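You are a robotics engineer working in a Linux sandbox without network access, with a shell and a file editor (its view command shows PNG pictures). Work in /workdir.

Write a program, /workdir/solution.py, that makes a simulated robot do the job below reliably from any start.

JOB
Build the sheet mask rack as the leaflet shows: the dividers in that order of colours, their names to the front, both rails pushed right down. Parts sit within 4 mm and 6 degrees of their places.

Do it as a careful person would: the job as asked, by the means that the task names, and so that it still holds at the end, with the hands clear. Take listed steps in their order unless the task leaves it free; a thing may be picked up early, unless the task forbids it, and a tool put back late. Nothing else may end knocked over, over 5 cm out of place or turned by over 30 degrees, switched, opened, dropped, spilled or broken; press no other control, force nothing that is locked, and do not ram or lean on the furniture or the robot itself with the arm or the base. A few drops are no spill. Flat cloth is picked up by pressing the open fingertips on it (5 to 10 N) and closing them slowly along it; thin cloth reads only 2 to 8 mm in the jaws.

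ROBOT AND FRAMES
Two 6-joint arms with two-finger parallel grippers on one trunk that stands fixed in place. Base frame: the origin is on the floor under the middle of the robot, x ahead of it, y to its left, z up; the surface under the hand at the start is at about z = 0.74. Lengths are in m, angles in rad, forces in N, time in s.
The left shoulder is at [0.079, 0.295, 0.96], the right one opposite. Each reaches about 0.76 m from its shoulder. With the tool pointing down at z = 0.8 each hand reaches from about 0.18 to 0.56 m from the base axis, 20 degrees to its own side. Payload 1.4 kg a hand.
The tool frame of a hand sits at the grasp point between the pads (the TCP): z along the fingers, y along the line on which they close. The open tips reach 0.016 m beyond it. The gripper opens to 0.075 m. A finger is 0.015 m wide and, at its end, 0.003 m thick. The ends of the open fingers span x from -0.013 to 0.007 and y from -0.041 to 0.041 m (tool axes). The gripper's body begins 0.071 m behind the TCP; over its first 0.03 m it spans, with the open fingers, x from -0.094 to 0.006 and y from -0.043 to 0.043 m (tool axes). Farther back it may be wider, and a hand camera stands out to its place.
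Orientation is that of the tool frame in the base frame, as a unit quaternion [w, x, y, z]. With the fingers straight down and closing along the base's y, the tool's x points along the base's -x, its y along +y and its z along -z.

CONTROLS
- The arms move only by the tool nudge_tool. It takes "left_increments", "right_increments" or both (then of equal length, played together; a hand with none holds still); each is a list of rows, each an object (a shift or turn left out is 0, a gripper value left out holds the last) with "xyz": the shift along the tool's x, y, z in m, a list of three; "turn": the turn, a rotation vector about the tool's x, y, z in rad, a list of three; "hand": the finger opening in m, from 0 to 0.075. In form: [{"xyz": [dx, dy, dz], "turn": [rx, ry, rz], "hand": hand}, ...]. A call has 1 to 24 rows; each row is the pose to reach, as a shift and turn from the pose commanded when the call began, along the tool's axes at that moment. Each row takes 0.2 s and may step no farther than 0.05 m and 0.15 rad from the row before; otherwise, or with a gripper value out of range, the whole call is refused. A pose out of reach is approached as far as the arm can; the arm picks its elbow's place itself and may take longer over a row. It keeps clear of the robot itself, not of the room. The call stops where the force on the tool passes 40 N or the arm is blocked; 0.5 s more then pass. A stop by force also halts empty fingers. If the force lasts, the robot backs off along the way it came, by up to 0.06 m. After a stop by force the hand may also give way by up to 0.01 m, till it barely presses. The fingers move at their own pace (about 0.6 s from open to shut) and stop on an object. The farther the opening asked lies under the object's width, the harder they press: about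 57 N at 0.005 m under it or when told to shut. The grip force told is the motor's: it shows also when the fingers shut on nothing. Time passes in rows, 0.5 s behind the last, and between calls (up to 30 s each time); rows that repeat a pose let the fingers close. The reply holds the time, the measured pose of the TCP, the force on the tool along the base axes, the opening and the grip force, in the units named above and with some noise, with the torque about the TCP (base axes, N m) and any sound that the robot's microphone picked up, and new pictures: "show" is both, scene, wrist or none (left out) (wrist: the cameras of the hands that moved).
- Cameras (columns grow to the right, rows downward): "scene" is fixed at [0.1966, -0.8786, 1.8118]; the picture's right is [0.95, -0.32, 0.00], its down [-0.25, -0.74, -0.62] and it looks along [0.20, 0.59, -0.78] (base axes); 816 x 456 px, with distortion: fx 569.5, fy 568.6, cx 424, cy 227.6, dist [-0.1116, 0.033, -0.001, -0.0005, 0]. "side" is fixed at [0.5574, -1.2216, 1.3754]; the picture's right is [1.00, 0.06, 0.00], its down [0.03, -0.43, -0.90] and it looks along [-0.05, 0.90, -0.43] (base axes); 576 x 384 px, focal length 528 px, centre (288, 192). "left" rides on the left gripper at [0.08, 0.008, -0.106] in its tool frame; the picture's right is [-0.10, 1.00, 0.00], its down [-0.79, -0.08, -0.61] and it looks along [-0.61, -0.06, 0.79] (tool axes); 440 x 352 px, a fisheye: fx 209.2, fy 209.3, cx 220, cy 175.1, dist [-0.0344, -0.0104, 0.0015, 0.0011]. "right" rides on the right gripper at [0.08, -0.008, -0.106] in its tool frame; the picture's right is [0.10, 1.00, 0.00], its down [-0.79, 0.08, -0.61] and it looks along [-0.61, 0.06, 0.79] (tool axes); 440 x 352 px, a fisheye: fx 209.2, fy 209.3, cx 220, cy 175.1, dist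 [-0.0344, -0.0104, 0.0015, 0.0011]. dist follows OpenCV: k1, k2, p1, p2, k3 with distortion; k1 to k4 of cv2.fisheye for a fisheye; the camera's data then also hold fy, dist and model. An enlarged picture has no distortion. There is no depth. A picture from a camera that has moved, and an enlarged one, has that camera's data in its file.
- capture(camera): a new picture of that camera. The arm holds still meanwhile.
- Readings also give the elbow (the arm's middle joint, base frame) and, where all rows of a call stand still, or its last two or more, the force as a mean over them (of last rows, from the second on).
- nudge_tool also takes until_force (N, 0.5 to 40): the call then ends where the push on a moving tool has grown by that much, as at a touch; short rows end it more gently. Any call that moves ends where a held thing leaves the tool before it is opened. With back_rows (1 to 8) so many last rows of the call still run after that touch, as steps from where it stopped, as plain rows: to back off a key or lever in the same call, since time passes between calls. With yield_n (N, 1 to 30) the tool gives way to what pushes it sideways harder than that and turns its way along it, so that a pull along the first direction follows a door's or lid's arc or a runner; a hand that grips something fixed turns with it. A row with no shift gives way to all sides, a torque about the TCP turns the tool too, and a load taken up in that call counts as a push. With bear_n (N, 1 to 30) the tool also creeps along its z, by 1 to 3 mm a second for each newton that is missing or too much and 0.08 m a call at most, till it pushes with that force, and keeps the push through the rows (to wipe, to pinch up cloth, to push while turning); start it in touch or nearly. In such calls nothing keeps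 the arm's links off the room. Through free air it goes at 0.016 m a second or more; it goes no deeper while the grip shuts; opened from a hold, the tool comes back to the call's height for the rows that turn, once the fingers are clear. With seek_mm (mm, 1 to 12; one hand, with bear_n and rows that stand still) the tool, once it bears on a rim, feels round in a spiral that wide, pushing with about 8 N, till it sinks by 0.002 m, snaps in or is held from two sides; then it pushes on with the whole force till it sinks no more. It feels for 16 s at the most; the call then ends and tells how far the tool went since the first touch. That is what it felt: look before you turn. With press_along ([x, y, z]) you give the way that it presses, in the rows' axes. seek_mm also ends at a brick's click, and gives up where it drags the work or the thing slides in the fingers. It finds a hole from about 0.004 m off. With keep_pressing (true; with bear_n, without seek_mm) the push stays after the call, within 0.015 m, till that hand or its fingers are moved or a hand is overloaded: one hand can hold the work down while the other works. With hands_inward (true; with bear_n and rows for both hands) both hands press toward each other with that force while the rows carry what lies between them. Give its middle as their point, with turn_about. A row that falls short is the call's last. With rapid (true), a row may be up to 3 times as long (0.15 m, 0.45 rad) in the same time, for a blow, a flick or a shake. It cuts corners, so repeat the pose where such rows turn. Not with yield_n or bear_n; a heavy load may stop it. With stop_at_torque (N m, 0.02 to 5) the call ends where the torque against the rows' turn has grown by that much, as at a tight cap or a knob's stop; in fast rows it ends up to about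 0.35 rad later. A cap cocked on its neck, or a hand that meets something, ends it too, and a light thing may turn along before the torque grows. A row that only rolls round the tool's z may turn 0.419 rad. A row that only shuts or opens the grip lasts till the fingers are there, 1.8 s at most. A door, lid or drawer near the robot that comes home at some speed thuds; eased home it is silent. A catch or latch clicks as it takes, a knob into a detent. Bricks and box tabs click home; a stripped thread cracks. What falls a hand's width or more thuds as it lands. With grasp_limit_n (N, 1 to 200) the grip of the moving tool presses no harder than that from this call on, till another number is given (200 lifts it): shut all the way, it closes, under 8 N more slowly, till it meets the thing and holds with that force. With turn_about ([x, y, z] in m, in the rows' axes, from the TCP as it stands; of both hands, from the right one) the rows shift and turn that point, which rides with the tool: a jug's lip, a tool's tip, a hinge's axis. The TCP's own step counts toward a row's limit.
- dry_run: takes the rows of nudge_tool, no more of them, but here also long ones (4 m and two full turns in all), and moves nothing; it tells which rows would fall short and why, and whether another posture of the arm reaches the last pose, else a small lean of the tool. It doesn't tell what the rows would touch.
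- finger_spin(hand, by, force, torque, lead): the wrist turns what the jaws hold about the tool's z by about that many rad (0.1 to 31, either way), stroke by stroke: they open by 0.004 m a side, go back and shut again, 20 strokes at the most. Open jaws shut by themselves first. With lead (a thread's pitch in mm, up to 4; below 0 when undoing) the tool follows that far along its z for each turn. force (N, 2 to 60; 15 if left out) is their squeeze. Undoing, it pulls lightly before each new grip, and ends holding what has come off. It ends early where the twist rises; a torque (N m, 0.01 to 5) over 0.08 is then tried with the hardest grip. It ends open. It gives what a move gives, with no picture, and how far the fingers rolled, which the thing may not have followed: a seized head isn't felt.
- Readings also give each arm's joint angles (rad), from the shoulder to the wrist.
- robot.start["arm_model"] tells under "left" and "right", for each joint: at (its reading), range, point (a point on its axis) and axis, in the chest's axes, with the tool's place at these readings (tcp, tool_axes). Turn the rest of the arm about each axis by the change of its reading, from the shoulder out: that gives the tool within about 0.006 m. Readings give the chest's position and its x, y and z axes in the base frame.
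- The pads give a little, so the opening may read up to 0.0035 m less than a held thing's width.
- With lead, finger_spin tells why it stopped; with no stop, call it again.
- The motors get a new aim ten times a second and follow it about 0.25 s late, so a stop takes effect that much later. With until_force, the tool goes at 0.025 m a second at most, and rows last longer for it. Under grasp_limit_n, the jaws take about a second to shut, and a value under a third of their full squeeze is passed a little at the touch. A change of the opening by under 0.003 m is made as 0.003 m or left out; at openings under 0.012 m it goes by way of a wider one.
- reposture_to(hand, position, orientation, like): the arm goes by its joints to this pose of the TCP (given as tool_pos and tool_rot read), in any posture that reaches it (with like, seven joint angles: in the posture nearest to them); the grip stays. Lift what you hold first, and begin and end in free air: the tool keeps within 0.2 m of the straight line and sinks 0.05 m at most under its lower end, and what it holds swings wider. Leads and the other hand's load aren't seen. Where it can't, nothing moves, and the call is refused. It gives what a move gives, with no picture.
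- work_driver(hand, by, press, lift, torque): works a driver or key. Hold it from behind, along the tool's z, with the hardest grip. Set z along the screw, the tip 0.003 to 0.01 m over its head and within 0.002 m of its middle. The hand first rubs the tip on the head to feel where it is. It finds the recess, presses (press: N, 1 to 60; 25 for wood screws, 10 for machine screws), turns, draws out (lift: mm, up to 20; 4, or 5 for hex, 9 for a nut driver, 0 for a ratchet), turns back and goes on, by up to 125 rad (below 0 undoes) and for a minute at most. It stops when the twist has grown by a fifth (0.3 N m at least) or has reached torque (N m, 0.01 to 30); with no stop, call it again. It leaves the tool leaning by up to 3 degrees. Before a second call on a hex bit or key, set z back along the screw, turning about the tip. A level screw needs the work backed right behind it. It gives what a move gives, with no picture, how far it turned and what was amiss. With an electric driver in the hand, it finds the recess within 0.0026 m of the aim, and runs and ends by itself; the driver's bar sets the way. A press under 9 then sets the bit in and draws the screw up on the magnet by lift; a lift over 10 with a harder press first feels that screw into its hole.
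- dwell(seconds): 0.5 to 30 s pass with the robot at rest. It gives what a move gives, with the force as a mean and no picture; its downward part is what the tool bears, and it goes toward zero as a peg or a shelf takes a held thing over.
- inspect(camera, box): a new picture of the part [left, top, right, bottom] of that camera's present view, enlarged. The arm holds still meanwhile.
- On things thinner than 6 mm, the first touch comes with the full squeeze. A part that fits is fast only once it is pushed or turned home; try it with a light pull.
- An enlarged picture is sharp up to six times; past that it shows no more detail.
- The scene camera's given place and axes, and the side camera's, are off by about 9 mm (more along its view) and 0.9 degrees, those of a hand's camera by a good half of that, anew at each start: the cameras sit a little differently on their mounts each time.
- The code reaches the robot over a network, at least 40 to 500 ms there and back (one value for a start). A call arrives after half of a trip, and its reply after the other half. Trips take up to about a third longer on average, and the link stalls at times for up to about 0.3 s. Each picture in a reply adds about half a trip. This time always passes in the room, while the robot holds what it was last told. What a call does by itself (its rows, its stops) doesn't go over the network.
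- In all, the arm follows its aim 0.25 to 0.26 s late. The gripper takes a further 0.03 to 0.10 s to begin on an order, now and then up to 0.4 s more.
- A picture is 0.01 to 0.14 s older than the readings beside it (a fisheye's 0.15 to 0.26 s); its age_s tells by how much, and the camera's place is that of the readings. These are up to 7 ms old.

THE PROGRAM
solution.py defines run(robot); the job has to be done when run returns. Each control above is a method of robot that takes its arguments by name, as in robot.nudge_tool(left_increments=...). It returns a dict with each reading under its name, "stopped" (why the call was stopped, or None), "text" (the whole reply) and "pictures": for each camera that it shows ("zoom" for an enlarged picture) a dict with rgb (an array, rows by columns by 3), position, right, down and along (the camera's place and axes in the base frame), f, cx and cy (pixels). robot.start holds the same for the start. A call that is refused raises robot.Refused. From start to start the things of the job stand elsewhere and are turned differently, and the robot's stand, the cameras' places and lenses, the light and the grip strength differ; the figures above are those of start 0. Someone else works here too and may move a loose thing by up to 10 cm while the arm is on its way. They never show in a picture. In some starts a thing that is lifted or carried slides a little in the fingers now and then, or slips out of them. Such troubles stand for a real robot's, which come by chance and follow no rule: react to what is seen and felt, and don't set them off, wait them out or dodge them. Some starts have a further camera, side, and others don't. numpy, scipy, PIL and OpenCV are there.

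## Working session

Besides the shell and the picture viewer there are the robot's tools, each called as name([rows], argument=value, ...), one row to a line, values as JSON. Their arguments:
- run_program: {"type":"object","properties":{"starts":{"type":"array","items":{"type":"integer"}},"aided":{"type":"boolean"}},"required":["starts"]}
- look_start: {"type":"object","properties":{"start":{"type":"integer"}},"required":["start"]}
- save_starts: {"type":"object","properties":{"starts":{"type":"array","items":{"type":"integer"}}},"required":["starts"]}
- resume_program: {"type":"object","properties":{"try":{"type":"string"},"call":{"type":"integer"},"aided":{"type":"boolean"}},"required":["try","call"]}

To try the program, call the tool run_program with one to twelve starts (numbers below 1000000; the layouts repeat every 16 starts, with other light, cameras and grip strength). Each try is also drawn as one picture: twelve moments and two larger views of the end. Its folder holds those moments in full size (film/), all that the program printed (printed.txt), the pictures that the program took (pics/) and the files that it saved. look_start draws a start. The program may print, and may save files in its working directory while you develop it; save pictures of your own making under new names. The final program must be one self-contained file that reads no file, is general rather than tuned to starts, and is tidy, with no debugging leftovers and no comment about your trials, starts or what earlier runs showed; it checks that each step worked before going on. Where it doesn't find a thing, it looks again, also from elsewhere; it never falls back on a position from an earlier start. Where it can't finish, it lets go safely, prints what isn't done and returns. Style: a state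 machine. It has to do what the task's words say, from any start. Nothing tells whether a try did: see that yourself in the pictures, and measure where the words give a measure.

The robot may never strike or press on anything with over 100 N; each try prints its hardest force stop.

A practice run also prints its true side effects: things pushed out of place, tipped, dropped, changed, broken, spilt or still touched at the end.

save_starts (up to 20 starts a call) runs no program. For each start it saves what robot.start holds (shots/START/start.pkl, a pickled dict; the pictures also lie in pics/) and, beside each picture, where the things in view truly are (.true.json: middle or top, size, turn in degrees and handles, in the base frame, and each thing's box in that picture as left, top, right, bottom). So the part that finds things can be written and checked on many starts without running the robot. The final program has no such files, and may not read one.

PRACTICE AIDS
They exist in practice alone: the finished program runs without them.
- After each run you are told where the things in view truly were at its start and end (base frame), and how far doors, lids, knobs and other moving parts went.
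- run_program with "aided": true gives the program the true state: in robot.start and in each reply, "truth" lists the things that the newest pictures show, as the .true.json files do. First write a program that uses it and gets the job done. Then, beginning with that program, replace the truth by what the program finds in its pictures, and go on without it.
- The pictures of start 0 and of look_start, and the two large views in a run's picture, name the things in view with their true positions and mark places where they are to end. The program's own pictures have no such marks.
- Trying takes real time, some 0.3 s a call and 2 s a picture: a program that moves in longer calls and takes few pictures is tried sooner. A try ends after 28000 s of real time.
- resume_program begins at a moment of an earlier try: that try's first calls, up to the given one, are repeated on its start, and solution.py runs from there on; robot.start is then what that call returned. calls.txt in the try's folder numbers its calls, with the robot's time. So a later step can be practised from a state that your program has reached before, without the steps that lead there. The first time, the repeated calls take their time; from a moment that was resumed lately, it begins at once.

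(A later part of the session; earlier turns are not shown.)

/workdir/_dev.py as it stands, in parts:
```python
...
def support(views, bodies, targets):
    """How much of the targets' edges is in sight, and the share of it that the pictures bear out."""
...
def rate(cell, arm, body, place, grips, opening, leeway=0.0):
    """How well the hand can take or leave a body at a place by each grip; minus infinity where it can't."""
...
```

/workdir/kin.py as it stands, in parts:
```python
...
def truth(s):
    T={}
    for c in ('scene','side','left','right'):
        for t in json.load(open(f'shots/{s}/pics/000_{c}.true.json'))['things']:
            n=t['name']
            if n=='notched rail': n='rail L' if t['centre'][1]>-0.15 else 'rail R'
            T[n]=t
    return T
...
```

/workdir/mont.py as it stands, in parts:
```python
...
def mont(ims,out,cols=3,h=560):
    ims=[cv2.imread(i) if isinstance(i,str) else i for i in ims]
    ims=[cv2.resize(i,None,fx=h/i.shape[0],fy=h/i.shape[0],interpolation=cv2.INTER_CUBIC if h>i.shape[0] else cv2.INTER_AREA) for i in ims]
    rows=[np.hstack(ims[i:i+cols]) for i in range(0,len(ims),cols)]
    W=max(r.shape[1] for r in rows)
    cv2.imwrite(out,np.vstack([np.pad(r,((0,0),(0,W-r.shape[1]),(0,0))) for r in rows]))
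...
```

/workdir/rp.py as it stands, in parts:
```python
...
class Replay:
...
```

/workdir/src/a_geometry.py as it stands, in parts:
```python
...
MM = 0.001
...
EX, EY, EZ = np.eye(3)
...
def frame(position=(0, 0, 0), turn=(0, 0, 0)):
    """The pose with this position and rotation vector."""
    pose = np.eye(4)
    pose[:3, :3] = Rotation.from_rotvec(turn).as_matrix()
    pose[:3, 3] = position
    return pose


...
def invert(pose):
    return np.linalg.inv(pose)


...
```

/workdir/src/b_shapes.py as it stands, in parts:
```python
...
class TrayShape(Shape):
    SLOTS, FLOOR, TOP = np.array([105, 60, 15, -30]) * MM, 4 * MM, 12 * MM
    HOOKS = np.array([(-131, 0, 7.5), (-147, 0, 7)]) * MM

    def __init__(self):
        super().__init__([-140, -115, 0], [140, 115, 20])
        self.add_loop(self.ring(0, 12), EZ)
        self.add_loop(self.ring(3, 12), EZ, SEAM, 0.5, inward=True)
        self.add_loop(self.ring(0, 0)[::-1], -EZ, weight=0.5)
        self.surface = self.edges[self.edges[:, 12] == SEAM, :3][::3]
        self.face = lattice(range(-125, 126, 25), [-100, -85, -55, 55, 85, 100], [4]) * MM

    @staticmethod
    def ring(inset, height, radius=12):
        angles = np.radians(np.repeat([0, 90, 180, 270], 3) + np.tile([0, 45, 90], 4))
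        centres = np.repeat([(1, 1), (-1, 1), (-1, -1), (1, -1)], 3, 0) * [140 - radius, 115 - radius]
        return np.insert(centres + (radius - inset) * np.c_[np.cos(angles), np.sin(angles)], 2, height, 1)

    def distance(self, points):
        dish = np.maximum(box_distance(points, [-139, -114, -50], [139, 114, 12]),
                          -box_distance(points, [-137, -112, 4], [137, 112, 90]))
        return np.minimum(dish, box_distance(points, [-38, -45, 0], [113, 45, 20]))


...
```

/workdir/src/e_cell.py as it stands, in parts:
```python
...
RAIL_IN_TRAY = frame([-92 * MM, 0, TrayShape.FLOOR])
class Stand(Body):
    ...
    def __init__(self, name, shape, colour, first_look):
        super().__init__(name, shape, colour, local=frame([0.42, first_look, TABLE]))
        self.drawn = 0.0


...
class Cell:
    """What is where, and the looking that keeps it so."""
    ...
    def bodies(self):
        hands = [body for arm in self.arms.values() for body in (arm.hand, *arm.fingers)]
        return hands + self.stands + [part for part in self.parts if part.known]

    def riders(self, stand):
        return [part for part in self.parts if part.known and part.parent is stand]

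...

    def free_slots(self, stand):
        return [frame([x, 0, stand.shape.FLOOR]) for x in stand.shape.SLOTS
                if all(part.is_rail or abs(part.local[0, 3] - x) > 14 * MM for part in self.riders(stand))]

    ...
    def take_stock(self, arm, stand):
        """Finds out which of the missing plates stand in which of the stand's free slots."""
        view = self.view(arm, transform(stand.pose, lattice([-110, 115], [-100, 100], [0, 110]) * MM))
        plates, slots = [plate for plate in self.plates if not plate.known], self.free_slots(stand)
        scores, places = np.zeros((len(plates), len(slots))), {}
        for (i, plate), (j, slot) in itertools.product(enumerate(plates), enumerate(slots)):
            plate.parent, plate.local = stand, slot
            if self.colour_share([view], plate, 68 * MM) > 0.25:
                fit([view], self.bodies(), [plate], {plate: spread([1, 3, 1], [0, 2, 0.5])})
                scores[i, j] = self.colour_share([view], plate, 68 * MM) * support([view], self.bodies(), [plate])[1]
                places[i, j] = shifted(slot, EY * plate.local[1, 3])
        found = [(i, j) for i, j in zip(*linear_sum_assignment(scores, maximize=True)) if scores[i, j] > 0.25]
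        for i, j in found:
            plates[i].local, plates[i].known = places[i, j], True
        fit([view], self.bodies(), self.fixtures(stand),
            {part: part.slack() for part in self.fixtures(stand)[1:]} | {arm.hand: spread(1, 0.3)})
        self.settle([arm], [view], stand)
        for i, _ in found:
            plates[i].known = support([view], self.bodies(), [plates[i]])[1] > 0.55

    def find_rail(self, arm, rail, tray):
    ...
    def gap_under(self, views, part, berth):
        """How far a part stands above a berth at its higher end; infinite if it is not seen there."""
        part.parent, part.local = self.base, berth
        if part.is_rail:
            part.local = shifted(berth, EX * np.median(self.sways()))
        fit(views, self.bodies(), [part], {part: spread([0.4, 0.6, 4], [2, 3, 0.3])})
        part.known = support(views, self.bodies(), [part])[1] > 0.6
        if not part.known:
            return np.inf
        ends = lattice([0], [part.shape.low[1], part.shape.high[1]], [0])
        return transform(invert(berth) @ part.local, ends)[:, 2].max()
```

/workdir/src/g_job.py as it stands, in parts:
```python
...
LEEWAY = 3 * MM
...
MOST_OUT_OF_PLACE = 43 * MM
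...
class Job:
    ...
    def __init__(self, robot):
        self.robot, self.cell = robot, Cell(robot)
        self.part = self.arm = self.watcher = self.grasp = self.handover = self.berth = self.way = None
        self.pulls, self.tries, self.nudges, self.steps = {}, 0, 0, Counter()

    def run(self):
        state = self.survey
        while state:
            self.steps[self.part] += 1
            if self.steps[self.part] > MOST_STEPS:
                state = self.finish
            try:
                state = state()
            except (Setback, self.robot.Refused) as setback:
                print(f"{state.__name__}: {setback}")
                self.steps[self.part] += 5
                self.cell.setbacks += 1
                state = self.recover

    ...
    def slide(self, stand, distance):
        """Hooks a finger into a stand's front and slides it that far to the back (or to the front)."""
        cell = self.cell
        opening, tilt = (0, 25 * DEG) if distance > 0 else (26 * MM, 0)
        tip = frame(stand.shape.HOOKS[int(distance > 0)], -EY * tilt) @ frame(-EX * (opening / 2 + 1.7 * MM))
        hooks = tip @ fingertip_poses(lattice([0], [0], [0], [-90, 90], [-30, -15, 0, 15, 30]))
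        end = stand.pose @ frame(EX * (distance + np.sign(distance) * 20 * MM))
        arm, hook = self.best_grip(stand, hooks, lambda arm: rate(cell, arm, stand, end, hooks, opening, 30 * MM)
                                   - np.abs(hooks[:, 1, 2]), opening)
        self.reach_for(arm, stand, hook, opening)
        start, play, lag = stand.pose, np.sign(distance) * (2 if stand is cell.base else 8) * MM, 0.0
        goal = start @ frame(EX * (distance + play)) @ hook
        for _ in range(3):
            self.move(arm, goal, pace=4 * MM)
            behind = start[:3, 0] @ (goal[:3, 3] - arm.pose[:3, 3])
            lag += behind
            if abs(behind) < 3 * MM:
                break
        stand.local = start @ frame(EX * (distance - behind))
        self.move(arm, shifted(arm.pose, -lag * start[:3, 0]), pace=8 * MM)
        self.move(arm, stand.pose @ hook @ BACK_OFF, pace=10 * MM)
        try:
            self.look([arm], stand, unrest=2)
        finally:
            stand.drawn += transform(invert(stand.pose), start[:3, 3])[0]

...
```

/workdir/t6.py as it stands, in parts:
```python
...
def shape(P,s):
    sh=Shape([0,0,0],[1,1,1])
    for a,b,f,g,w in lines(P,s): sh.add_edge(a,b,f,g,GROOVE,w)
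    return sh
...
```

```bash
cd /workdir && sed -n 290,540p src/g_job.py; cat build.sh drysum.sh dry.py dry_extra.py; cat dev/wrap.py
```

```text
                       for stand, pull in zip(stands, pulls) if pull)

        for pulls in sorted(itertools.product(PULLS, PULLS), key=trouble):
            if part.parent is cell.base and pulls[0] != pulls[1]:
                continue
            choice = choose_grasp(cell, part, {arm: picking(arm, pulls[0]) for arm in cell.arms.values()},
                                  *({arm: setting(arm, pulls[1])[i] for arm in cell.arms.values()} for i in (0, -1)))
            if choice:
                self.arm, self.grasp = choice
                self.pulls = {stand: pull + 5 * MM for stand, pull in zip(stands, pulls) if pull}
                return self.draw_nearer if self.pulls else self.pick
        raise Setback(f"neither hand can bring the {part.name} to its place")

    def draw_nearer(self):
        for stand, pull in self.pulls.items():
            self.slide(stand, -pull)
        return self.plan

    def pick(self):
        arm, part = self.arm, self.part
        self.reach_for(arm, part, self.grasp, part.wide)
        part.local = upright(part.local)
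        if not arm.take(part):
            part.known = False
            raise Setback(f"the fingers missed the {part.name}")
        self.move(arm, shifted(arm.pose, EZ * 30 * MM), pace=8 * MM)
        return self.carry

    def carry(self):
        """Decides how the part gets to its seat: straight, by the other hand or by the front groove."""
        cell, part, arm = self.cell, self.part, self.arm
        grip, (grips, holds) = invert(part.local), grips_for(part)
        for self.berth in self.berths():
            if self.rate_setting(arm, grip[None], self.berth, LEEWAY).max() > -np.inf:
                return self.approach
            taking = holds + self.rate_setting(cell.other(arm), grips, self.berth, LEEWAY / 2).max(0)
            self.handover = choose_handover(cell, part, arm, grip, taking)
            if self.handover:
                return self.hand_over
        return self.put_back

    def hand_over(self):
        cell, part, giver = self.cell, self.part, self.arm
        taker, (take, place) = cell.other(giver), self.handover
        back = part.shape.backed_off(take[None])[0]
        self.make_room(giver, [place @ invert(part.local)])
        self.travel(giver, place @ invert(part.local))
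        taker.grip(part.wide)
        face = transform(part.pose, part.shape.face)
        self.travel(taker, *vantage(cell, taker, face, -np.sign(part.pose[0, 0]) * part.pose[:3, 0]))
        self.sight_load(giver)
        if hand_gaps(invert(part.local)[None], take[None]) < HANDS_APART / 2:
            return self.carry
        self.travel(taker, part.pose @ back)
        self.sight_load(giver)
        self.move(taker, part.pose @ back, part.pose @ take, pace=12 * MM)
        self.sight_load(giver)
        self.check(taker, taker.home_in(part.pose @ take, spread(1, 1)))
        if not taker.take(part):
            raise Setback(f"the fingers missed the {part.name}")
        self.arm = taker
        self.let_go(giver, part)
        return self.carry

    def put_back(self):
        """Stands the part in a tray, to grip it anew or to be rid of it."""
        cell, part, arm = self.cell, self.part, self.arm
        rail_places = [RAIL_IN_TRAY, RAIL_IN_TRAY @ frame(turn=EZ * np.pi)]
        places = [(tray, place) for tray in cell.trays.values()
                  for place in (cell.free_slots(tray) if not part.is_rail else [] if cell.riders(tray) else rail_places)]
        merits = [rate(cell, arm, part, tray.pose @ place, invert(part.local)[None], part.narrow, LEEWAY)[0] for tray, place in places]
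        if max(merits, default=-np.inf) == -np.inf:
            raise Setback(f"there is no place to put the {part.name} down")
        tray, place = places[np.argmax(merits)]

        def above(height):
            return shifted(tray.pose @ place @ invert(part.local), EZ * height * MM)

        self.make_room(arm, [above(0)])
        self.travel(arm, above(50))
        for height in (28, 22):
            self.look([arm], tray)
            self.check(arm, arm.home_in(above(height), spread(0.7, 0.5)))
        arm.move(above(-6), pace=2.5 * MM, until_force=self.touch)
        if arm.pose[2, 3] > above(9)[2, 3]:
            raise Setback(f"the {part.name} does not go into the {tray.name}")
        part.parent, part.local = tray, place
        self.let_go(arm, part)
        return self.next_part

    def approach(self):
        """Brings the part near its seat and the other hand's camera to where it sees both."""
        cell, part, arm = self.cell, self.part, self.arm
        watcher, grip = cell.other(arm), invert(part.local)
        turn = int(self.rate_setting(arm, grip[None], self.berth, LEEWAY).argmax())
        self.way = turn if part.is_rail else 1 if transform(grip, EZ * -30 * MM)[1] > 0 else -1
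        goal = self.releases(self.berth)[turn] @ grip
        near = shifted(goal, cell.base.pose[:3, :3] @ part.waiting)
        self.make_room(arm, [goal, near])
        self.travel(arm, near)
        side = cell.base.pose[:3, :3] @ [-1, np.sign(part.seat[1, 3]), 0]
        with arm.hand.imagined_at(shifted(goal, EZ * 18 * MM)):
            poses = vantage(cell, watcher, transform(part.pose, part.shape.face), side)
        self.travel(watcher, *poses)
        self.watcher, self.tries = watcher, 0
        return self.align

    def align(self):
        part, arm = self.part, self.arm
        for _ in range(6):
            if support(self.look_at_rack()[:1], self.cell.bodies(), [part])[1] < 0.55:
                raise Setback(f"the {part.name} is not seen in the hand")
            if self.rate_setting(arm, invert(part.local)[None], self.berth, 1.5 * LEEWAY).max() == -np.inf:
                return self.carry
            (hover, *_), lead = self.way_in()
            if (np.abs(difference(hover @ lead, part.pose @ lead)) < spread([0.8, 1.3, 2], [1, 1.2, 0.6])).all():
                break
            self.check(arm, arm.home_in(hover @ invert(part.local), spread(0.7, 0.5)))
            if arm.fell_short:
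                raise Setback(f"the {arm.side} arm does not reach the {part.name}'s place")
        return self.insert

    def insert(self):
        """Lowers the part along its way in; one that sticks on the last stretch gets a second push."""
        part, arm = self.part, self.arm
        ends = lattice([0], [part.shape.low[1], part.shape.high[1]], [0])
        for first in (1, -3 if part.is_rail else -2):
            arm.move(*(self.way_in()[0][first:] @ invert(part.local)), pace=2.5 * MM, until_force=self.touch)
            self.check(arm)
            self.look_at_rack()
            gap = transform(part.pose, ends)[:, 2].max() - self.releases(self.berth)[0][2, 3]
            if gap < 2 * MM:
                return self.release
            if gap > (6 if part.is_rail else 12) * MM:
                break
        if gap < 5 * MM and not part.is_rail:
            return self.release
        self.move(arm, shifted(arm.pose, EZ * 8 * MM), self.way_in()[0][0] @ invert(part.local), pace=4 * MM)
        self.tries += 1
        if self.tries > 3:
            raise Setback(f"the {part.name} does not go in")
        return self.align

    def release(self):
        self.part.attach(self.cell.base)
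        self.let_go(self.arm, self.part)
        self.tries = 0
        return self.press if self.part.is_rail else self.verify

    def press(self):
        """Pushes a rail right down with the closed fingertips."""
        cell, part = self.cell, self.part
        part.local, self.berth = shifted(part.seat, EX * np.median(cell.sways())), part.seat
        grips, holds = grips_for(part)
        spots = part.lowered([0, 1, 12 + 9], 5) @ grips
        arm, spot = self.best_grip(cell.base, spots, lambda arm: holds + 3 * (arm is self.arm), 0, LEEWAY)
        self.arm, self.watcher = arm, self.watcher if arm is self.arm else None
        self.reach_for(arm, cell.base, spot, 0)
        arm.move(shifted(cell.base.pose @ spot, -EZ * (12 + self.touch) * MM), pace=2.5 * MM, until_force=self.touch)
        self.move(arm, cell.base.pose @ spot, cell.base.pose @ spot @ BACK_OFF, pace=10 * MM)
        return self.verify

    def verify(self):
        """Checks that the part has gone home. One that has not is pressed harder or set anew."""
        part = self.part
        self.arm.grip(part.wide)
        gap = self.cell.gap_under(self.look_at_rack(), part, self.berth)
        part.placed = gap < SEATED and np.allclose(self.berth, part.seat)
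        self.tries += 1
        if gap < SEATED:
            return self.next_part
        if part.is_rail and part.known and self.tries < 3:
            return self.press
        raise Setback(f"the {part.name} has not gone home")

    def straighten(self):
        """Stands a leaning plate upright between the nearly shut fingers; rails take the others along."""
        cell, plate = self.cell, self.stray_plate()
        self.nudges += 1
        grips, holds = grips_for(plate)
        grips = shifted(grips, -EX * cell.sways()[cell.plates.index(plate)] / 4)
        arm, grip = self.best_grip(plate, grips, lambda arm: grips[:, 2, 3] / (20 * MM) + np.minimum(holds, 0.5), plate.wide, LEEWAY)
        self.reach_for(arm, plate, grip, plate.wide)
        arm.grip(2 * plate.shape.high[0] + 1 * MM)
        plate.local = upright(plate.local)
        self.let_go(arm, plate)
        self.look([arm], cell.base)
        return self.next_part

    def recover(self):
        """Draws both hands back and surveys the table anew."""
        self.tries = 0
        for arm in self.cell.arms.values():
            if arm.load and not arm.feels(arm.load):
                arm.load.known, arm.load = False, None
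            if not arm.load and self.part:
                arm.grip(max(arm.width, self.part.narrow + 8 * MM))
            if clearance(self.cell, arm, [arm.pose])[0] < 25 * MM:
                arm.move(shifted(arm.pose, EZ * 35 * MM) if arm.load else arm.pose @ BACK_OFF, pace=8 * MM)
        for arm in self.cell.arms.values():
            self.park(arm)
        return self.survey

    def tidy_up(self):
        """Puts back what was drawn far, and stands the rack upright."""
        for stand in self.cell.stands:
            if stand.drawn > MOST_OUT_OF_PLACE:
                self.slide(stand, stand.drawn - MOST_OUT_OF_PLACE / 2)
        return self.straighten if self.stray_plate() else self.look_over

    def look_over(self):
        """Checks from both sides that the rails are right down and that the rack is upright."""
        cell = self.cell
        for side, rail in cell.rails.items():
            arm = cell.arms[side]
            views = self.look_from(arm, cell.base, transform(rail.seat, rail.shape.face), [-0.5, arm.sign, 0])
            rail.placed, rail.known = cell.gap_under(views, rail, rail.seat) < SEATED, True
        return self.finish if all(part.placed for part in cell.parts) and not self.stray_plate() else self.next_part

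    def finish(self):
        """Puts down what is still held, takes the hands away and tells what is not done."""
        cell, failures = self.cell, (Setback, self.robot.Refused)
        if self.arm and self.arm.load:
            with suppress(*failures):
                self.put_back()
        for arm in cell.arms.values():
            with suppress(*failures):
                if arm.load:
                    self.park(arm)
                    arm.move(shifted(arm.pose, -EZ * 0.22), pace=5 * MM, until_force=8)
                    self.let_go(arm, arm.load)
                self.park(arm)
        missing = [part.name for part in cell.parts if not part.placed]
        if missing:
            print("Not in place:", ", ".join(missing))
        elif abs(np.median(cell.sways())) > LEANING:
            print("The rack is built, but it still leans.")
        else:
            print("The rack is built.")


def run(robot):
    Job(robot).run()
#!/bin/bash
# build.sh final | build.sh dev [stop_after] [resume_run call [state]]
cd /workdir
cat src/*.py > solution.py
if [ "$1" = dev ]; then
  cat dev/wrap.py >> solution.py
  echo "_STOP_AFTER = '$2'" >> solution.py
  if [ -n "$3" ]; then echo "_RESUME = ('/workdir/runs/$3', $4, ${5:+'$5'})" >> solution.py; else echo "_RESUME = None" >> solution.py; fi
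  [ -n "$EXTRA" ] && cat $EXTRA >> solution.py
fi
python3 -m py_compile solution.py && wc -l solution.py
#!/bin/bash
cd /workdir; python3 dry.py >/dev/null
a=("$@"); h=$(( (${#a[@]}+1)/2 ))
(OMP_NUM_THREADS=1 OPENBLAS_NUM_THREADS=1 python3 dry.py ${a[@]:0:$h} > /tmp/d1.txt 2>&1 & sleep 1; OMP_NUM_THREADS=1 OPENBLAS_NUM_THREADS=1 python3 dry.py ${a[@]:$h} > /tmp/d2.txt 2>&1; wait)
cat /tmp/d1.txt /tmp/d2.txt | grep -E "===|PICK|ALIGN|HAND_OVER|DRAW|FINISH|STRAIGHT|^[a-zA-Z_ ]+:|!!|Error" | awk '/===/{printf "\n%s ",$3;next} /PICK/{printf "| %s%s %s>",substr($5,1,3),substr($6,1,1),substr($7,1,1);next} /HAND_OVER/{printf "x";next} /ALIGN/{printf "%s ",substr($7,1,1);next} /DRAW/{$1=$2=$3=$4=$5=$6=$7="";printf "%s",$0;next} /STRAIGHT/{printf " S ";next} /FINISH/{printf " %s %s",$2,$3;next} {printf " ** %s",$0}' | tr -s ' '; echo
"""runs the job on a perfect, blind stand-in robot: tests the planning only. python3 dry.py starts..."""
import glob,sys,time
_s=''.join(open(f).read() for f in sorted(glob.glob('/workdir/src/*.py')))+open('/workdir/dev/wrap.py').read()
open('/workdir/_dev.py','w').write(_s+"\n_STOP_AFTER=''\n_RESUME=None\n")
import _dev
from _dev import *
import kin
class Fake:
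    class Refused(Exception): pass
    def __init__(s,n):
        s.start=kin.start(n);s.r={k:v for k,v in s.start.items() if k!='pictures'};s.r['stopped']=None;s.minimum=(1,'')
    def nudge_tool(s,**k):
        for side in('left','right'):
            rows=k.get(side+'_increments')
            if not rows: continue
            assert len(rows)<=24
            arm=s.job.cell.arms[side];P=arm.read;last=np.zeros(6)
            for r in rows:
                st=np.r_[r.get('xyz',[0,0,0]),r.get('turn',[0,0,0])]
                d=difference(moved(P,last),moved(P,st));assert np.linalg.norm(d[:3])<.05 and np.linalg.norm(d[3:])<.15,d
                last=st
                reach=arm.kinematics.inverse(moved(P,st)[None])[1][0]
                if reach<0: print('   !! out of reach',side,reach)
                if 'hand' in r: s.r[side+'_grip_width']=max(r['hand'],0 if s.job.part is None or s.empty() else 2*s.job.part.shape.high[0]-.0006)
            P=moved(P,last);q=Rotation.from_matrix(P[:3,:3]).as_quat()
            s.r[side+'_tool_pos']=P[:3,3].tolist();s.r[side+'_tool_rot']=[q[3],*q[:3]]
            s.r['t']+=.2*len(rows)+.7
            if k.get('until_force') and arm.load:
                seat=s.job.releases(s.job.berth)[0][2,3];low=(P@arm.load.local)[2,3]
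                if low<seat: s.r[side+'_tool_pos'][2]+=seat-low
        return dict(s.r)
    def empty(s): return False
def truth_into(c,n):
    T=kin.truth(n)
    def pl(t,z): return frame([*t['centre'][:2],z],EZ*np.radians(t['yaw']+90))
    P={'base':pl(T['grooved base'],TABLE)}
    for sd,k,x in (('left','olive divider',60),('right','aloe divider',15)):
        P[sd+' tray']=pl(T[k],TABLE)@frame(EX*-x*MM)
    def locate(arm,stand,pinned=False):
        if stand not in c.stands: stand.local=P[stand.name];c.stands.append(stand)
        return True
    def take_stock(arm,stand):
        r=c.rails[arm.side]
        if r.known: return
        r.parent=c.trays[arm.side];r.local=RAIL_IN_TRAY;r.known=True
        for p,(sd,x) in zip(c.plates,(('right',105),('left',60),('right',60),('left',15),('right',-30),('left',105),('right',15))):
            if sd==arm.side: p.parent=c.trays[sd];p.local=frame([x*MM,0,TrayShape.FLOOR]);p.known=True
    c.find_rail=lambda *a:None;c.locate=locate;c.take_stock=take_stock;c.calibrate=lambda a:True;c.look=lambda *a,**k:[1];c.look_at_load=lambda *a,**k:True
    def gu(v,p,b): p.local=b;return 0
    c.sways=lambda:np.array([3,0,-3*(getattr(c,'dn',0)<1),0,0,3,0])*MM+3*MM*(all(p.placed for p in c.parts) and getattr(c,'dn',0)<2)
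    c.gap_under=gu;_dev.support=lambda *a:(100,1)
if __name__=='__main__':
    _dev._LOOKS=[]
    for n in map(int,sys.argv[1:]):
        print('=== start',n);f=Fake(n);rec=_dev._Recorder(f);job=f.job=Job(rec);truth_into(job.cell,n);_dev._instrument(job,rec)
        exec(open('/workdir/dry_extra.py').read())
        job.run()
def _mk(job):
    inner=job.straighten
    def straighten():
        r=inner();job.cell.dn=getattr(job.cell,'dn',0)+1;return r
    job.straighten=straighten
_mk(job)


# ======== development only ========
import pickle as _pk, time as _time, traceback as _tb, copy as _copy
np.set_printoptions(precision=2, suppress=True, linewidth=220)


def _objects(job):
    c = job.cell
    named = {"job": job, "cell": c, "base": c.base}
    for b in [*c.trays.values(), *c.parts]:
        named[b.name] = b
    for a in c.arms.values():
        named.update({a.side + " arm": a, a.hand.name: a.hand, a.camera.name: a.camera,
                      a.side + " f0": a.fingers[0], a.side + " f1": a.fingers[1]})
    return named


def _snapshot(job):
    named = _objects(job); ids = {id(o): n for n, o in named.items()}
    def enc(v):
        if id(v) in ids: return ("@ref", ids[id(v)])
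        if isinstance(v, Counter): return ("@counter", [(enc(k), x) for k, x in v.items()])
        if isinstance(v, list): return [enc(x) for x in v]
        if isinstance(v, set): return ("@set", [enc(x) for x in v])
        if isinstance(v, dict): return ("@dict", [(enc(k), enc(x)) for k, x in v.items()])
        if isinstance(v, tuple) and v and id(v[0]) in ids: return ("@tuple", [enc(x) for x in v])
        if isinstance(v, View) or callable(v): return None
        return _copy.deepcopy(v)
    skip = {"robot", "shape", "kinematics", "lens", "seat", "wide", "narrow", "depth", "waiting", "Refused", "random"}
    return {n: {k: enc(v) for k, v in vars(o).items() if k not in skip and not callable(v)} for n, o in named.items()}


def _restore(job, snap):
    named = _objects(job)
    def dec(v):
        if isinstance(v, tuple) and len(v) == 2 and isinstance(v[0], str):
            if v[0] == "@ref": return named[v[1]]
            if v[0] == "@counter": return Counter({dec(k): x for k, x in v[1]})
            if v[0] == "@tuple": return tuple(dec(x) for x in v[1])
            if v[0] == "@set": return {dec(x) for x in v[1]}
            if v[0] == "@dict": return {dec(k): dec(x) for k, x in v[1]}
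        if isinstance(v, list): return [dec(x) for x in v]
        return _copy.deepcopy(v)
    for n, d in snap.items():
        for k, v in d.items():
            if k != "touch" and not callable(getattr(named[n], k, None)): setattr(named[n], k, dec(v))


def _strip(reply):
    r = dict(reply)
    if r.get("pictures"):
        r["pictures"] = {k: {a: b for a, b in p.items() if a != "rgb"} for k, p in r["pictures"].items()}
    return r


class _Recorder:
    def __init__(s, robot):
        s.real, s.start, s.Refused = robot, robot.start, robot.Refused
        s.log = {"start": _strip(robot.start), "calls": {}, "snaps": []}
        s.n, s.truth, s.t = 0, {}, 0
        s.note(robot.start)

    def note(s, r):
        t = r.get("truth")
        if t:
            s.truth = t
        s.t = r.get("t", s.t)

    def __getattr__(s, name):
        def call(**kw):
            r = getattr(s.real, name)(**kw)
            s.n += 1
            s.log["calls"][s.n] = (name, kw, _strip(r))
            s.note(r)
            far = [k for k in r if "out of reach" in k or "clear of" in k]
            if r["stopped"] or far or r.get("heard"):
                print("   call", s.n, "STOP" if r["stopped"] else "", (r["stopped"] or "")[:80], far and (far, r[far[0]]) or "", r.get("heard", ""))
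            return r
        return call


def _draw(view, bodies, targets, s=2, gain=1.3):
    im = cv2.resize(np.clip(view.rgb[:, :, ::-1] * gain, 0, 255).astype(np.uint8), None, fx=s, fy=s, interpolation=cv2.INTER_CUBIC)
    for t in targets:
        tr = Traces(view, t, bodies)
        if not len(tr.weight): continue
        o, st = tr.search(8); ok = agreement(o, st, np.zeros(len(o)), 1.0).max(1) / 0.25
        for p, k, g in zip(tr.pixels, tr.kind, ok):
            c = (0, 255, 0) if g > .6 else (0, 255, 255) if g > .3 else (0, 0, 255)
            if k == SEAM: c = (255, 255, 0) if g > .5 else (255, 0, 255)
            cv2.circle(im, tuple(np.round(((p + .5) * s - .5) * 16).astype(int)), 12, c, -1, cv2.LINE_AA, 4)
    return im


def _desc(g):
    return 'y%+.0f z%.0f h%+d l%+.0f' % (g[1, 3] * 1e3, g[2, 3] * 1e3, np.sign(g[1, 0]), np.degrees(np.arcsin(-g[2, 0])))


def _instrument(job, rec):
    """Snapshots and one line of print for every state and look."""
    cell = job.cell
    def wrap_state(name):
        inner = getattr(job, name)
        def state(*a, **k):
            rec.log["snaps"].append((rec.n, name, (), _snapshot(job)))
            if name == "next_part" and _STOP_AFTER and job.part and job.part.placed and job.part.name.startswith(_STOP_AFTER):
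                return None
            held = job.part and isinstance(getattr(job.part.parent, "shape", None), PalmShape)
            print("%3d t%.0f cpu%.0f %s %s %s %s" % (rec.n, rec.t, _time.process_time(), name.upper(), job.part.name if job.part else "", job.arm.side if job.arm else "",
                  _desc(invert(job.part.local)) if held else _desc(job.grasp) if name == "pick" else
                  {s.name: round(d / MM) for s, d in job.pulls.items()} if name == "draw_nearer" else ""), flush=True)
            return inner(*a, **k)
        state.__name__ = name
        setattr(job, name, state)
    for name in _STATES:
        if hasattr(job, name): wrap_state(name)
    def wrap_look(name):
        inner = getattr(cell, name)
        def look(*a, **k):
            names = {id(o): n for n, o in _objects(job).items()}
            enc = lambda v: [enc(x) for x in v] if isinstance(v, list) else ("@ref", names[id(v)]) if id(v) in names else v
            rec.log["snaps"].append((rec.n, "cell." + name, ([enc(x) for x in a], k), _snapshot(job)))
            before = {b: b.pose for b in [cell.base, *cell.trays.values(), *(x.hand for x in cell.arms.values())]}
            loads = {x.load: x.load.local for x in cell.arms.values() if x.load}
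            views, view = [], cell.view
            def spy(*b, **c):
                views.append(view(*b, **c)); return views[-1]
            cell.view = spy
            try: result = inner(*a, **k)
            finally: del cell.view
            msg = "      %d %s %s" % (rec.n, name, "ok" if result or name == "find_rail" and a[1].known else "-" if name == "take_stock" else "FAIL")
            for b, p in before.items():
                d = difference(p, b.pose)
                if np.abs(d).max() > 1e-6: msg += " %s %.1f/%.1f" % (b.name.replace("left ", "L").replace("right ", "R"), np.linalg.norm(d[:3]) / MM, np.linalg.norm(d[3:]) / DEG)
            for b, p in loads.items():
                d = difference(p, b.local); msg += " load %.1f/%.1f" % (np.linalg.norm(d[:3]) / MM, np.linalg.norm(d[3:]) / DEG)
            if name != "calibrate":
                targets = [b for b in cell.bodies() if not isinstance(b.shape, GRIPPER)]
                for v in views[-2 if name == "look" else -1:]:
                    stand = [x for x in a if isinstance(x, Body)]
                    if name == 'find_rail': msg += ' at ' + str(difference(RAIL_IN_TRAY, a[1].local) / spread(1, 1))
                    if stand: msg += " [%s %.0f %.2f]" % (v.camera.name[0], *support([v], cell.bodies(), cell.fixtures(stand[0])))
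                    for b in loads: msg += " (%.0f %.2f)" % support([v], cell.bodies(), [b])
            if job.part and job.part.known and name == "look" and a[1] is cell.base:
                msg += " off " + str(difference(cell.base.pose @ job.part.seat, job.part.pose) / spread(1, 1))
            if name == "look" and a[1] is cell.base and all(p.placed for p in cell.plates):
                msg += " sway " + " ".join("%.1f" % s for s in cell.sways() / MM)
            print(msg, flush=True)
            return result
        setattr(cell, name, look)
    for name in _LOOKS:
        if hasattr(cell, name): wrap_look(name)


_STATES = ("survey next_part plan pick carry hand_over approach align insert release press verify search draw_nearer recover "
           "tidy_up look_over straighten put_back retrieve finish").split()
_LOOKS = "calibrate locate take_stock look look_at_load find_rail".split()


def run(robot):
    rec = _Recorder(robot)
    if _RESUME:
        old = _pk.load(open(_RESUME[0] + "/log.pkl", "rb"))
        rec.start = old["start"]; rec.log["start"] = old["start"]; rec.n = _RESUME[1]
        for k, p in rec.start["pictures"].items():
            if k in ("left", "right"): p["rgb"] = np.zeros((352, 440, 3), np.uint8)
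    job = Job(rec)
    _instrument(job, rec)
    import sys as _sys
    out, _sys.stdout = _sys.stdout, open("trace.txt", "w")
    try:
        if _RESUME:
            n, name, _, snap = [s for s in old["snaps"] if s[0] == _RESUME[1] and not s[1].startswith("cell.")][0]
            _restore(job, snap)
            job.survey = getattr(job, _RESUME[2] if len(_RESUME) > 2 else name)
        job.run()
    except Exception:
        print(_tb.format_exc())
    finally:
        rec.log["snaps"].append((rec.n, "end", (), _snapshot(job)))
        _pk.dump(rec.log, open("log.pkl", "wb"))
        _sys.stdout.close(); _sys.stdout = out
        import re as _re
        lines = open("trace.txt").read().splitlines()
        for l in [l for l in lines if not _re.match(r"\s*\d+ (t\d|\w+ (ok|-))", l)][-14:]: print(l[:170])
```

```bash
cd /workdir && python3 dry.py >/dev/null; OMP_NUM_THREADS=1 timeout 500 python3 dry.py 6 2>&1 | cut -c1-150 | head -30; python3 - <<'E'
import kin,numpy as np
for n in range(16):
    T=kin.truth(n)
    print(n,*['%s %s %.0f'%(k[:6],np.round(np.array(T[k]['centre'][:2])*1000).astype(int),(T[k]['yaw']+90)) for k in T if k in('grooved base','back plate','honey divider')])
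E
```

```text
=== start 6
  0 t0 cpu1 SURVEY   
  6 t18 cpu1 NEXT_PART   
  6 t18 cpu1 PLAN back plate  
  6 t18 cpu5 DRAW_NEARER back plate right {'right tray': 60, 'base': 17}
 24 t56 cpu6 PLAN back plate right 
 24 t56 cpu7 PICK back plate right y+0 z96 h-1 l-0
 31 t72 cpu8 CARRY back plate right y-0 z96 h-1 l-0
 31 t72 cpu8 APPROACH back plate right y-0 z96 h-1 l-0
 35 t85 cpu11 ALIGN back plate right y-0 z96 h-1 l-0
 36 t87 cpu11 INSERT back plate right y-0 z96 h-1 l-0
 37 t91 cpu11 RELEASE back plate right y-0 z96 h-1 l-0
 39 t94 cpu11 VERIFY back plate right 
 40 t96 cpu11 NEXT_PART back plate right 
 40 t96 cpu11 PLAN back plate right 
 40 t96 cpu11 PICK back plate right y-15 z96 h+1 l-45
 49 t118 cpu13 CARRY back plate right y-15 z96 h+1 l-45
 49 t118 cpu13 APPROACH back plate right y-15 z96 h+1 l-45
 51 t125 cpu15 ALIGN back plate right y-15 z96 h+1 l-45
 52 t127 cpu15 INSERT back plate right y-15 z96 h+1 l-45
 53 t131 cpu15 RELEASE back plate right y-15 z96 h+1 l-45
 55 t134 cpu15 VERIFY back plate right 
 56 t136 cpu15 NEXT_PART back plate right 
 56 t136 cpu15 PLAN olive divider right 
 56 t136 cpu16 PICK olive divider left y+30 z56 h-1 l-30
 64 t153 cpu18 CARRY olive divider left y+30 z56 h-1 l-30
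 64 t153 cpu18 HAND_OVER olive divider left y+30 z56 h-1 l-30
 74 t179 cpu21 CARRY olive divider right y-45 z56 h+1 l-45
 74 t179 cpu21 APPROACH olive divider right y-45 z56 h+1 l-45
 76 t187 cpu22 ALIGN olive divider right y-45 z56 h+1 l-45
0 groove [ 450 -150] 0 back p [ 546 -382] 0 honey  [538 122] 0
1 groove [ 420 -173] -12 back p [ 532 -450] 6 honey  [532 153] 21
2 groove [ 473 -174] -1 back p [ 587 -414] 7 honey  [553  89] -1
3 groove [ 425 -104] -2 back p [ 542 -375] -10 honey  [536 220] -3
4 groove [ 464 -170] -6 back p [ 586 -406] 4 honey  [564 160] 2
5 groove [ 436 -168] 1 back p [ 496 -439] -3 honey  [475 209] -5
6 groove [ 499 -116] 1 back p [ 582 -396] -10 honey  [580 147] -11
7 groove [ 493 -158] -1 back p [ 589 -417] 15 honey  [569  87] -9
8 groove [ 504 -107] 0 back p [ 564 -347] -4 honey  [571 236] 12
9 groove [ 464 -137] 3 back p [ 577 -409] 0 honey  [582 176] 7
10 groove [ 431 -175] -3 back p [ 537 -470] -10 honey  [521 200] 7
11 groove [ 435 -164] -2 back p [ 539 -393] 4 honey  [523 187] 10
12 groove [ 483 -173] 8 back p [ 587 -437] 2 honey  [557 112] 3
13 groove [ 344 -160] 4 back p [ 445 -418] -7 honey  [438 175] -2
14 groove [ 488 -116] -7 back p [ 584 -378] 5 honey  [581 129] -3
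15 groove [ 477 -165] -8 back p [ 582 -406] -2 honey  [569 136] 3
```

```bash
cd /workdir && ls runs/ | tail -30 | tr '\n' ' '; ls runs/016_start12/pics | tail -20 | tr '\n' ' '; ls runs/016_start12; cat mont.py
```

```text
004_start0 005_start0 006_start1 006_start10 006_start11 006_start2 006_start3 006_start4 006_start5 006_start9 007_start17 007_start22 007_start28 007_start35 007_start47 007_start56 008_start0 009_start0 010_start0 011_start0 012_start0 013_start0 013_start1 013_start5 014_start0 015_start0 016_start1 016_start12 016_start5 016_start6 591_zoom.json 591_zoom.png 592_zoom.json 592_zoom.png 595_zoom.json 595_zoom.png 596_zoom.json 596_zoom.png 598_zoom.json 598_zoom.png 599_zoom.json 599_zoom.png 606_zoom.json 606_zoom.png 607_zoom.json 607_zoom.png 612_zoom.json 612_zoom.png 613_zoom.json 613_zoom.png calls.txt
film
film.png
log.pkl
pics
printed.txt
solution.py
trace.txt
import sys,cv2,numpy as np
def mont(ims,out,cols=3,h=560):
    ims=[cv2.imread(i) if isinstance(i,str) else i for i in ims]
    ims=[cv2.resize(i,None,fx=h/i.shape[0],fy=h/i.shape[0],interpolation=cv2.INTER_CUBIC if h>i.shape[0] else cv2.INTER_AREA) for i in ims]
    rows=[np.hstack(ims[i:i+cols]) for i in range(0,len(ims),cols)]
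    W=max(r.shape[1] for r in rows)
    cv2.imwrite(out,np.vstack([np.pad(r,((0,0),(0,W-r.shape[1]),(0,0))) for r in rows]))
if __name__=='__main__':
    import glob
    d=sys.argv[1];cols=int(sys.argv[2]);h=int(sys.argv[3])
    mont([glob.glob(f'{d}/pics/{n}*.png')[0] for n in sys.argv[4:]],'v/a.png',cols,h)
```

```bash
cd /workdir && ls runs/016_start12/pics | head -14 | tr '\n' ' '; grep -n "look ok" runs/016_start12/trace.txt | sed -n '1,3p'; grep -n -A6 "PICK right rail" runs/016_start12/trace.txt | cut -c1-140
```

```text
000_left.json 000_left.png 000_right.json 000_right.png 000_scene.json 000_scene.png 000_side.json 000_side.png 002_zoom.json 002_zoom.png 004_right.json 004_right.png 005_zoom.json 005_zoom.png 14:      25 look ok base 2.5/0.2 Rhand 4.2/0.8 [r 544 0.96] off [ -29.3  -275.     -2.99    0.1     2.05   -5.78]
15:      27 look ok base 1.0/0.0 Rhand 0.5/0.1 [r 513 0.97] off [ -29.88 -275.94   -2.99    0.11    2.05   -5.82]
16:      29 look ok base 0.4/0.0 Rhand 0.6/0.2 [r 418 0.98] off [ -29.47 -275.8    -2.99    0.11    2.05   -5.81]
239:490 t1148 cpu189 PICK right rail right y+47 z30 h+1 l+20
240-      493 look ok Rtray 1.0/0.0 Rhand 2.4/0.6 [r 247 0.98]
241-      495 look ok Rtray 0.4/0.0 Rhand 1.1/0.3 [r 238 0.97]
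242-      497 look ok Rtray 0.3/0.1 Rhand 1.2/0.4 [r 217 0.97]
243-502 t1178 cpu191 CARRY right rail right y+47 z30 h+1 l+20
244-502 t1178 cpu191 APPROACH right rail right y+47 z30 h+1 l+20
245-506 t1192 cpu193 ALIGN right rail right y+47 z30 h+1 l+20
```

```bash
cd /workdir && python3 mont.py runs/016_start12 2 520 493 495 && ls v/a.png
```

```text
Traceback (most recent call last):
  File "/workdir/mont.py", line 11, in <module>
    mont([glob.glob(f'{d}/pics/{n}*.png')[0] for n in sys.argv[4:]],'v/a.png',cols,h)
          ~~~~~~~~~~~~~~~~~~~~~~~~~~~~~~~^^^
IndexError: list index out of range
```

```bash
cd /workdir && ls runs/016_start12/pics | grep png | awk -F_ '$1>488 && $1<502' | tr '\n' ' '; python3 mont.py runs/016_start12 2 520 $(ls runs/016_start12/pics | grep png | awk -F_ '$1>490 && $1<499{print $1}' | head -2)
```

```text
489_zoom.png 490_zoom.png 501_left.png Traceback (most recent call last):
  File "/workdir/mont.py", line 11, in <module>
    mont([glob.glob(f'{d}/pics/{n}*.png')[0] for n in sys.argv[4:]],'v/a.png',cols,h)
    ~~~~^^^^^^^^^^^^^^^^^^^^^^^^^^^^^^^^^^^^^^^^^^^^^^^^^^^^^^^^^^^^^^^^^^^^^^^^^^^^^
  File "/workdir/mont.py", line 6, in mont
    W=max(r.shape[1] for r in rows)
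ValueError: max() iterable argument is empty
```

```bash
cd /workdir && cat rp.py | head -40; ls runs/016_start12/pics | grep png | awk -F_ '$1>560' | tr '\n' ' '; python3 mont.py runs/016_start12 2 520 591 592
```

```text
"""offline replay of looks. python3 rp.py RUN call... -> v/a.png with overlays of the re-run looks that contain those calls"""
import glob,sys,time,pickle,os
_s=''.join(open(f).read() for f in sorted(glob.glob('/workdir/src/*.py')))+open('/workdir/dev/wrap.py').read()
open('/workdir/_dev.py','w').write(_s+"\n_STOP_AFTER=''\n_RESUME=None\n")
import _dev
from _dev import *
from mont import mont
def rundir(r): return sorted(glob.glob(f'/workdir/runs/{r}*'))[0]
class Replay:
    class Refused(Exception): pass
    def __init__(s,run):
        s.dir=rundir(run);s.log=pickle.load(open(s.dir+'/log.pkl','rb'));s.start=s.log['start'];s.n=0
        for k in('left','right'): s.start['pictures'][k]['rgb']=np.zeros((352,440,3),np.uint8)
        s.job=Job(s);s.cell=s.job.cell
        keys=[(n,k) for n,(_,_,r) in sorted(s.log['calls'].items()) for k in sorted(r.get('pictures') or {})]
        files=sorted(glob.glob(s.dir+'/pics/*.png'),key=lambda f:(int(os.path.basename(f).split('_')[0]),f))
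        s.files=dict(zip(keys,files[len(files)-len(keys):]))
    def reply(s,n):
        name,kw,r=s.log['calls'][n];r=dict(r)
        if r.get('pictures'):
            r['pictures']={k:dict(p,rgb=cv2.imread(s.files[n,k])[:,:,::-1].copy()) for k,p in r['pictures'].items()}
        return r
    def __getattr__(s,name):
        def call(**kw):
            s.n+=1;assert s.log['calls'][s.n][0]==name,(s.n,name,s.log['calls'][s.n][0]);return s.reply(s.n)
        return call
    def at(s,n,looks=None):
        """the last snapshot taken before call n"""
        c=[x for x in s.log['snaps'] if x[0]<n and (looks is None or x[1].startswith('cell.')==looks)][-1]
        _dev._restore(s.job,c[3]);s.n=c[0];return c
    def relook(s,n):
        c=s.at(n,True);O=_dev._objects(s.job)
        dec=lambda v:[dec(x) for x in v] if isinstance(v,list) else O[v[1]] if isinstance(v,tuple) and v[0]=='@ref' else v
        a,k=c[2];views=[];view=s.cell.view
        def spy(*b,**c): views.append(view(*b,**c));return views[-1]
        s.cell.view=spy
        try: res=getattr(s.cell,c[1][5:])(*[dec(x) for x in a],**k)
        finally: del s.cell.view
        return c[1],res,views
    def overlay(self,v,**k):
563_zoom.png 564_zoom.png 566_zoom.png 567_zoom.png 571_zoom.png 572_zoom.png 575_zoom.png 576_zoom.png 578_zoom.png 579_zoom.png 581_zoom.png 582_zoom.png 584_zoom.png 585_zoom.png 588_zoom.png 589_zoom.png 591_zoom.png 592_zoom.png 595_zoom.png 596_zoom.png 598_zoom.png 599_zoom.png 606_zoom.png 607_zoom.png 612_zoom.png 613_zoom.png 
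```

```bash
cd /workdir && python3 rp.py 016_start12 2>&1 | tail -1; python3 - <<'E'
import rp
from mont import mont
R=rp.Replay('016_start12')
ks=[k for k in R.files if k[0] in (493,495,10,11,12)]
print(ks)
mont([R.files[k] for k in ks][-3:],'v/a.png',3,480)
E
```

```text
ValueError: max() iterable argument is empty
[(12, 'zoom'), (493, 'zoom'), (495, 'zoom')]
```

View /workdir/v/a.png

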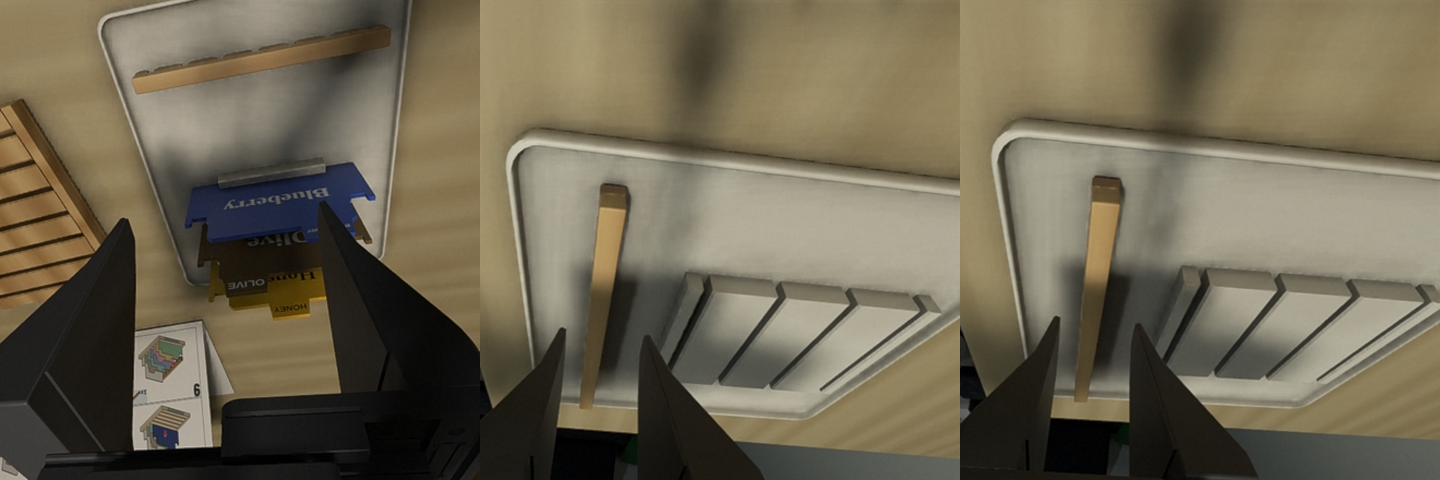

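```bash
cd /workdir && python3 - <<'E'
import re
def sub(f,a,b,n=1):
    s=open(f).read(); assert s.count(a)==n,(f,a,s.count(a)); open(f,'w').write(s.replace(a,b))
sub('src/b_shapes.py','HOOKS = np.array([(-131, 0, 7.5), (-147, 0, 7)]) * MM','HOOKS = np.array([(-131, 0, 7.5), (131, 0, 7.5)]) * MM')
sub('src/g_job.py','np.sign(distance) * (2 if stand is cell.base else 8) * MM','np.sign(distance) * (2 if stand is cell.base else 5) * MM')
sub('src/e_cell.py','''        self.drawn = 0.0
''','''        self.drawn, self.slots_seen_used = 0.0, set()
''')
sub('src/e_cell.py','''    def free_slots(self, stand):
        return [frame([x, 0, stand.shape.FLOOR]) for x in stand.shape.SLOTS
''','''    def free_slots(self, stand, among):
        return [frame([x, 0, stand.shape.FLOOR]) for x in sorted(among)
''')
sub('src/e_cell.py','self.free_slots(stand)\n','self.free_slots(stand, stand.shape.SLOTS)\n')
sub('src/e_cell.py','''        for i, _ in found:
            plates[i].known = support([view], self.bodies(), [plates[i]])[1] > 0.55
''','''        for i, j in found:
            plates[i].known = support([view], self.bodies(), [plates[i]])[1] > 0.55
            if plates[i].known:
                stand.slots_seen_used.add(slots[j][0, 3])
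''')
sub('src/g_job.py','''        rail_places = [RAIL_IN_TRAY, RAIL_IN_TRAY @ frame(turn=EZ * np.pi)]
        places = [(tray, place) for tray in cell.trays.values()
                  for place in (cell.free_slots(tray) if not part.is_rail else [] if cell.riders(tray) else rail_places)]
        merits = [rate(cell, arm, part, tray.pose @ place, invert(part.local)[None], part.narrow, LEEWAY)[0] for tray, place in places]
''','''        if part.is_rail:
            places = [(tray, RAIL_IN_TRAY @ frame(turn=EZ * turn))
                      for tray in cell.trays.values() if not cell.riders(tray) for turn in (0, np.pi)]
        else:
            places = [(tray, slot) for tray in cell.trays.values() for slot in cell.free_slots(tray, tray.slots_seen_used)]
        grip = invert(part.local)[None]
        merits = [rate(cell, arm, part, tray.pose @ place, grip, part.narrow, LEEWAY)[0] for tray, place in places]
''')
sub('src/g_job.py','''            if stand.drawn > MOST_OUT_OF_PLACE:
                self.slide''','''            if stand.drawn > MOST_OUT_OF_PLACE and self.cell.setbacks < 4:
                self.slide''')
sub('src/g_job.py','except (Setback, self.robot.Refused) as setback:','except self.failures as setback:')
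sub('src/g_job.py','''        self.robot, self.cell = robot, Cell(robot)
''','''        self.cell, self.failures = Cell(robot), (Setback, robot.Refused, ValueError)
''')
sub('src/g_job.py','''        cell, failures = self.cell, (Setback, self.robot.Refused)
''','''        cell = self.cell
''')
sub('src/g_job.py','suppress(*failures)','suppress(*self.failures)',2)
sub('dev/wrap.py','"Refused", "random"}','"Refused", "random", "failures"}')
E
grep -n "self.robot" src/g_job.py; ./drysum.sh 6 7
```

```text
6 {'right tray': 60, 'base': 17}| bacp r>r | bacp r>r | olid l>xr | cucd r>r | blud l>xr | pomd r>r {'left tray': 40}| hond l>l | alod r>r S | lefr l>l | rigr r>r S t689 cpu52
7 ** !! out of reach left -0.0014908483577881146 {'base': 17}| bacp r>r | bacp r>r | olid l>xr | cucd r>r | blud r>r | pomd r>r {'left tray': 29}| hond l>l | alod r>r S | lefr r>r | rigr r>r S t643 cpu46
```

```bash
cd /workdir && ./build.sh dev
```

```text
2095 solution.py
```

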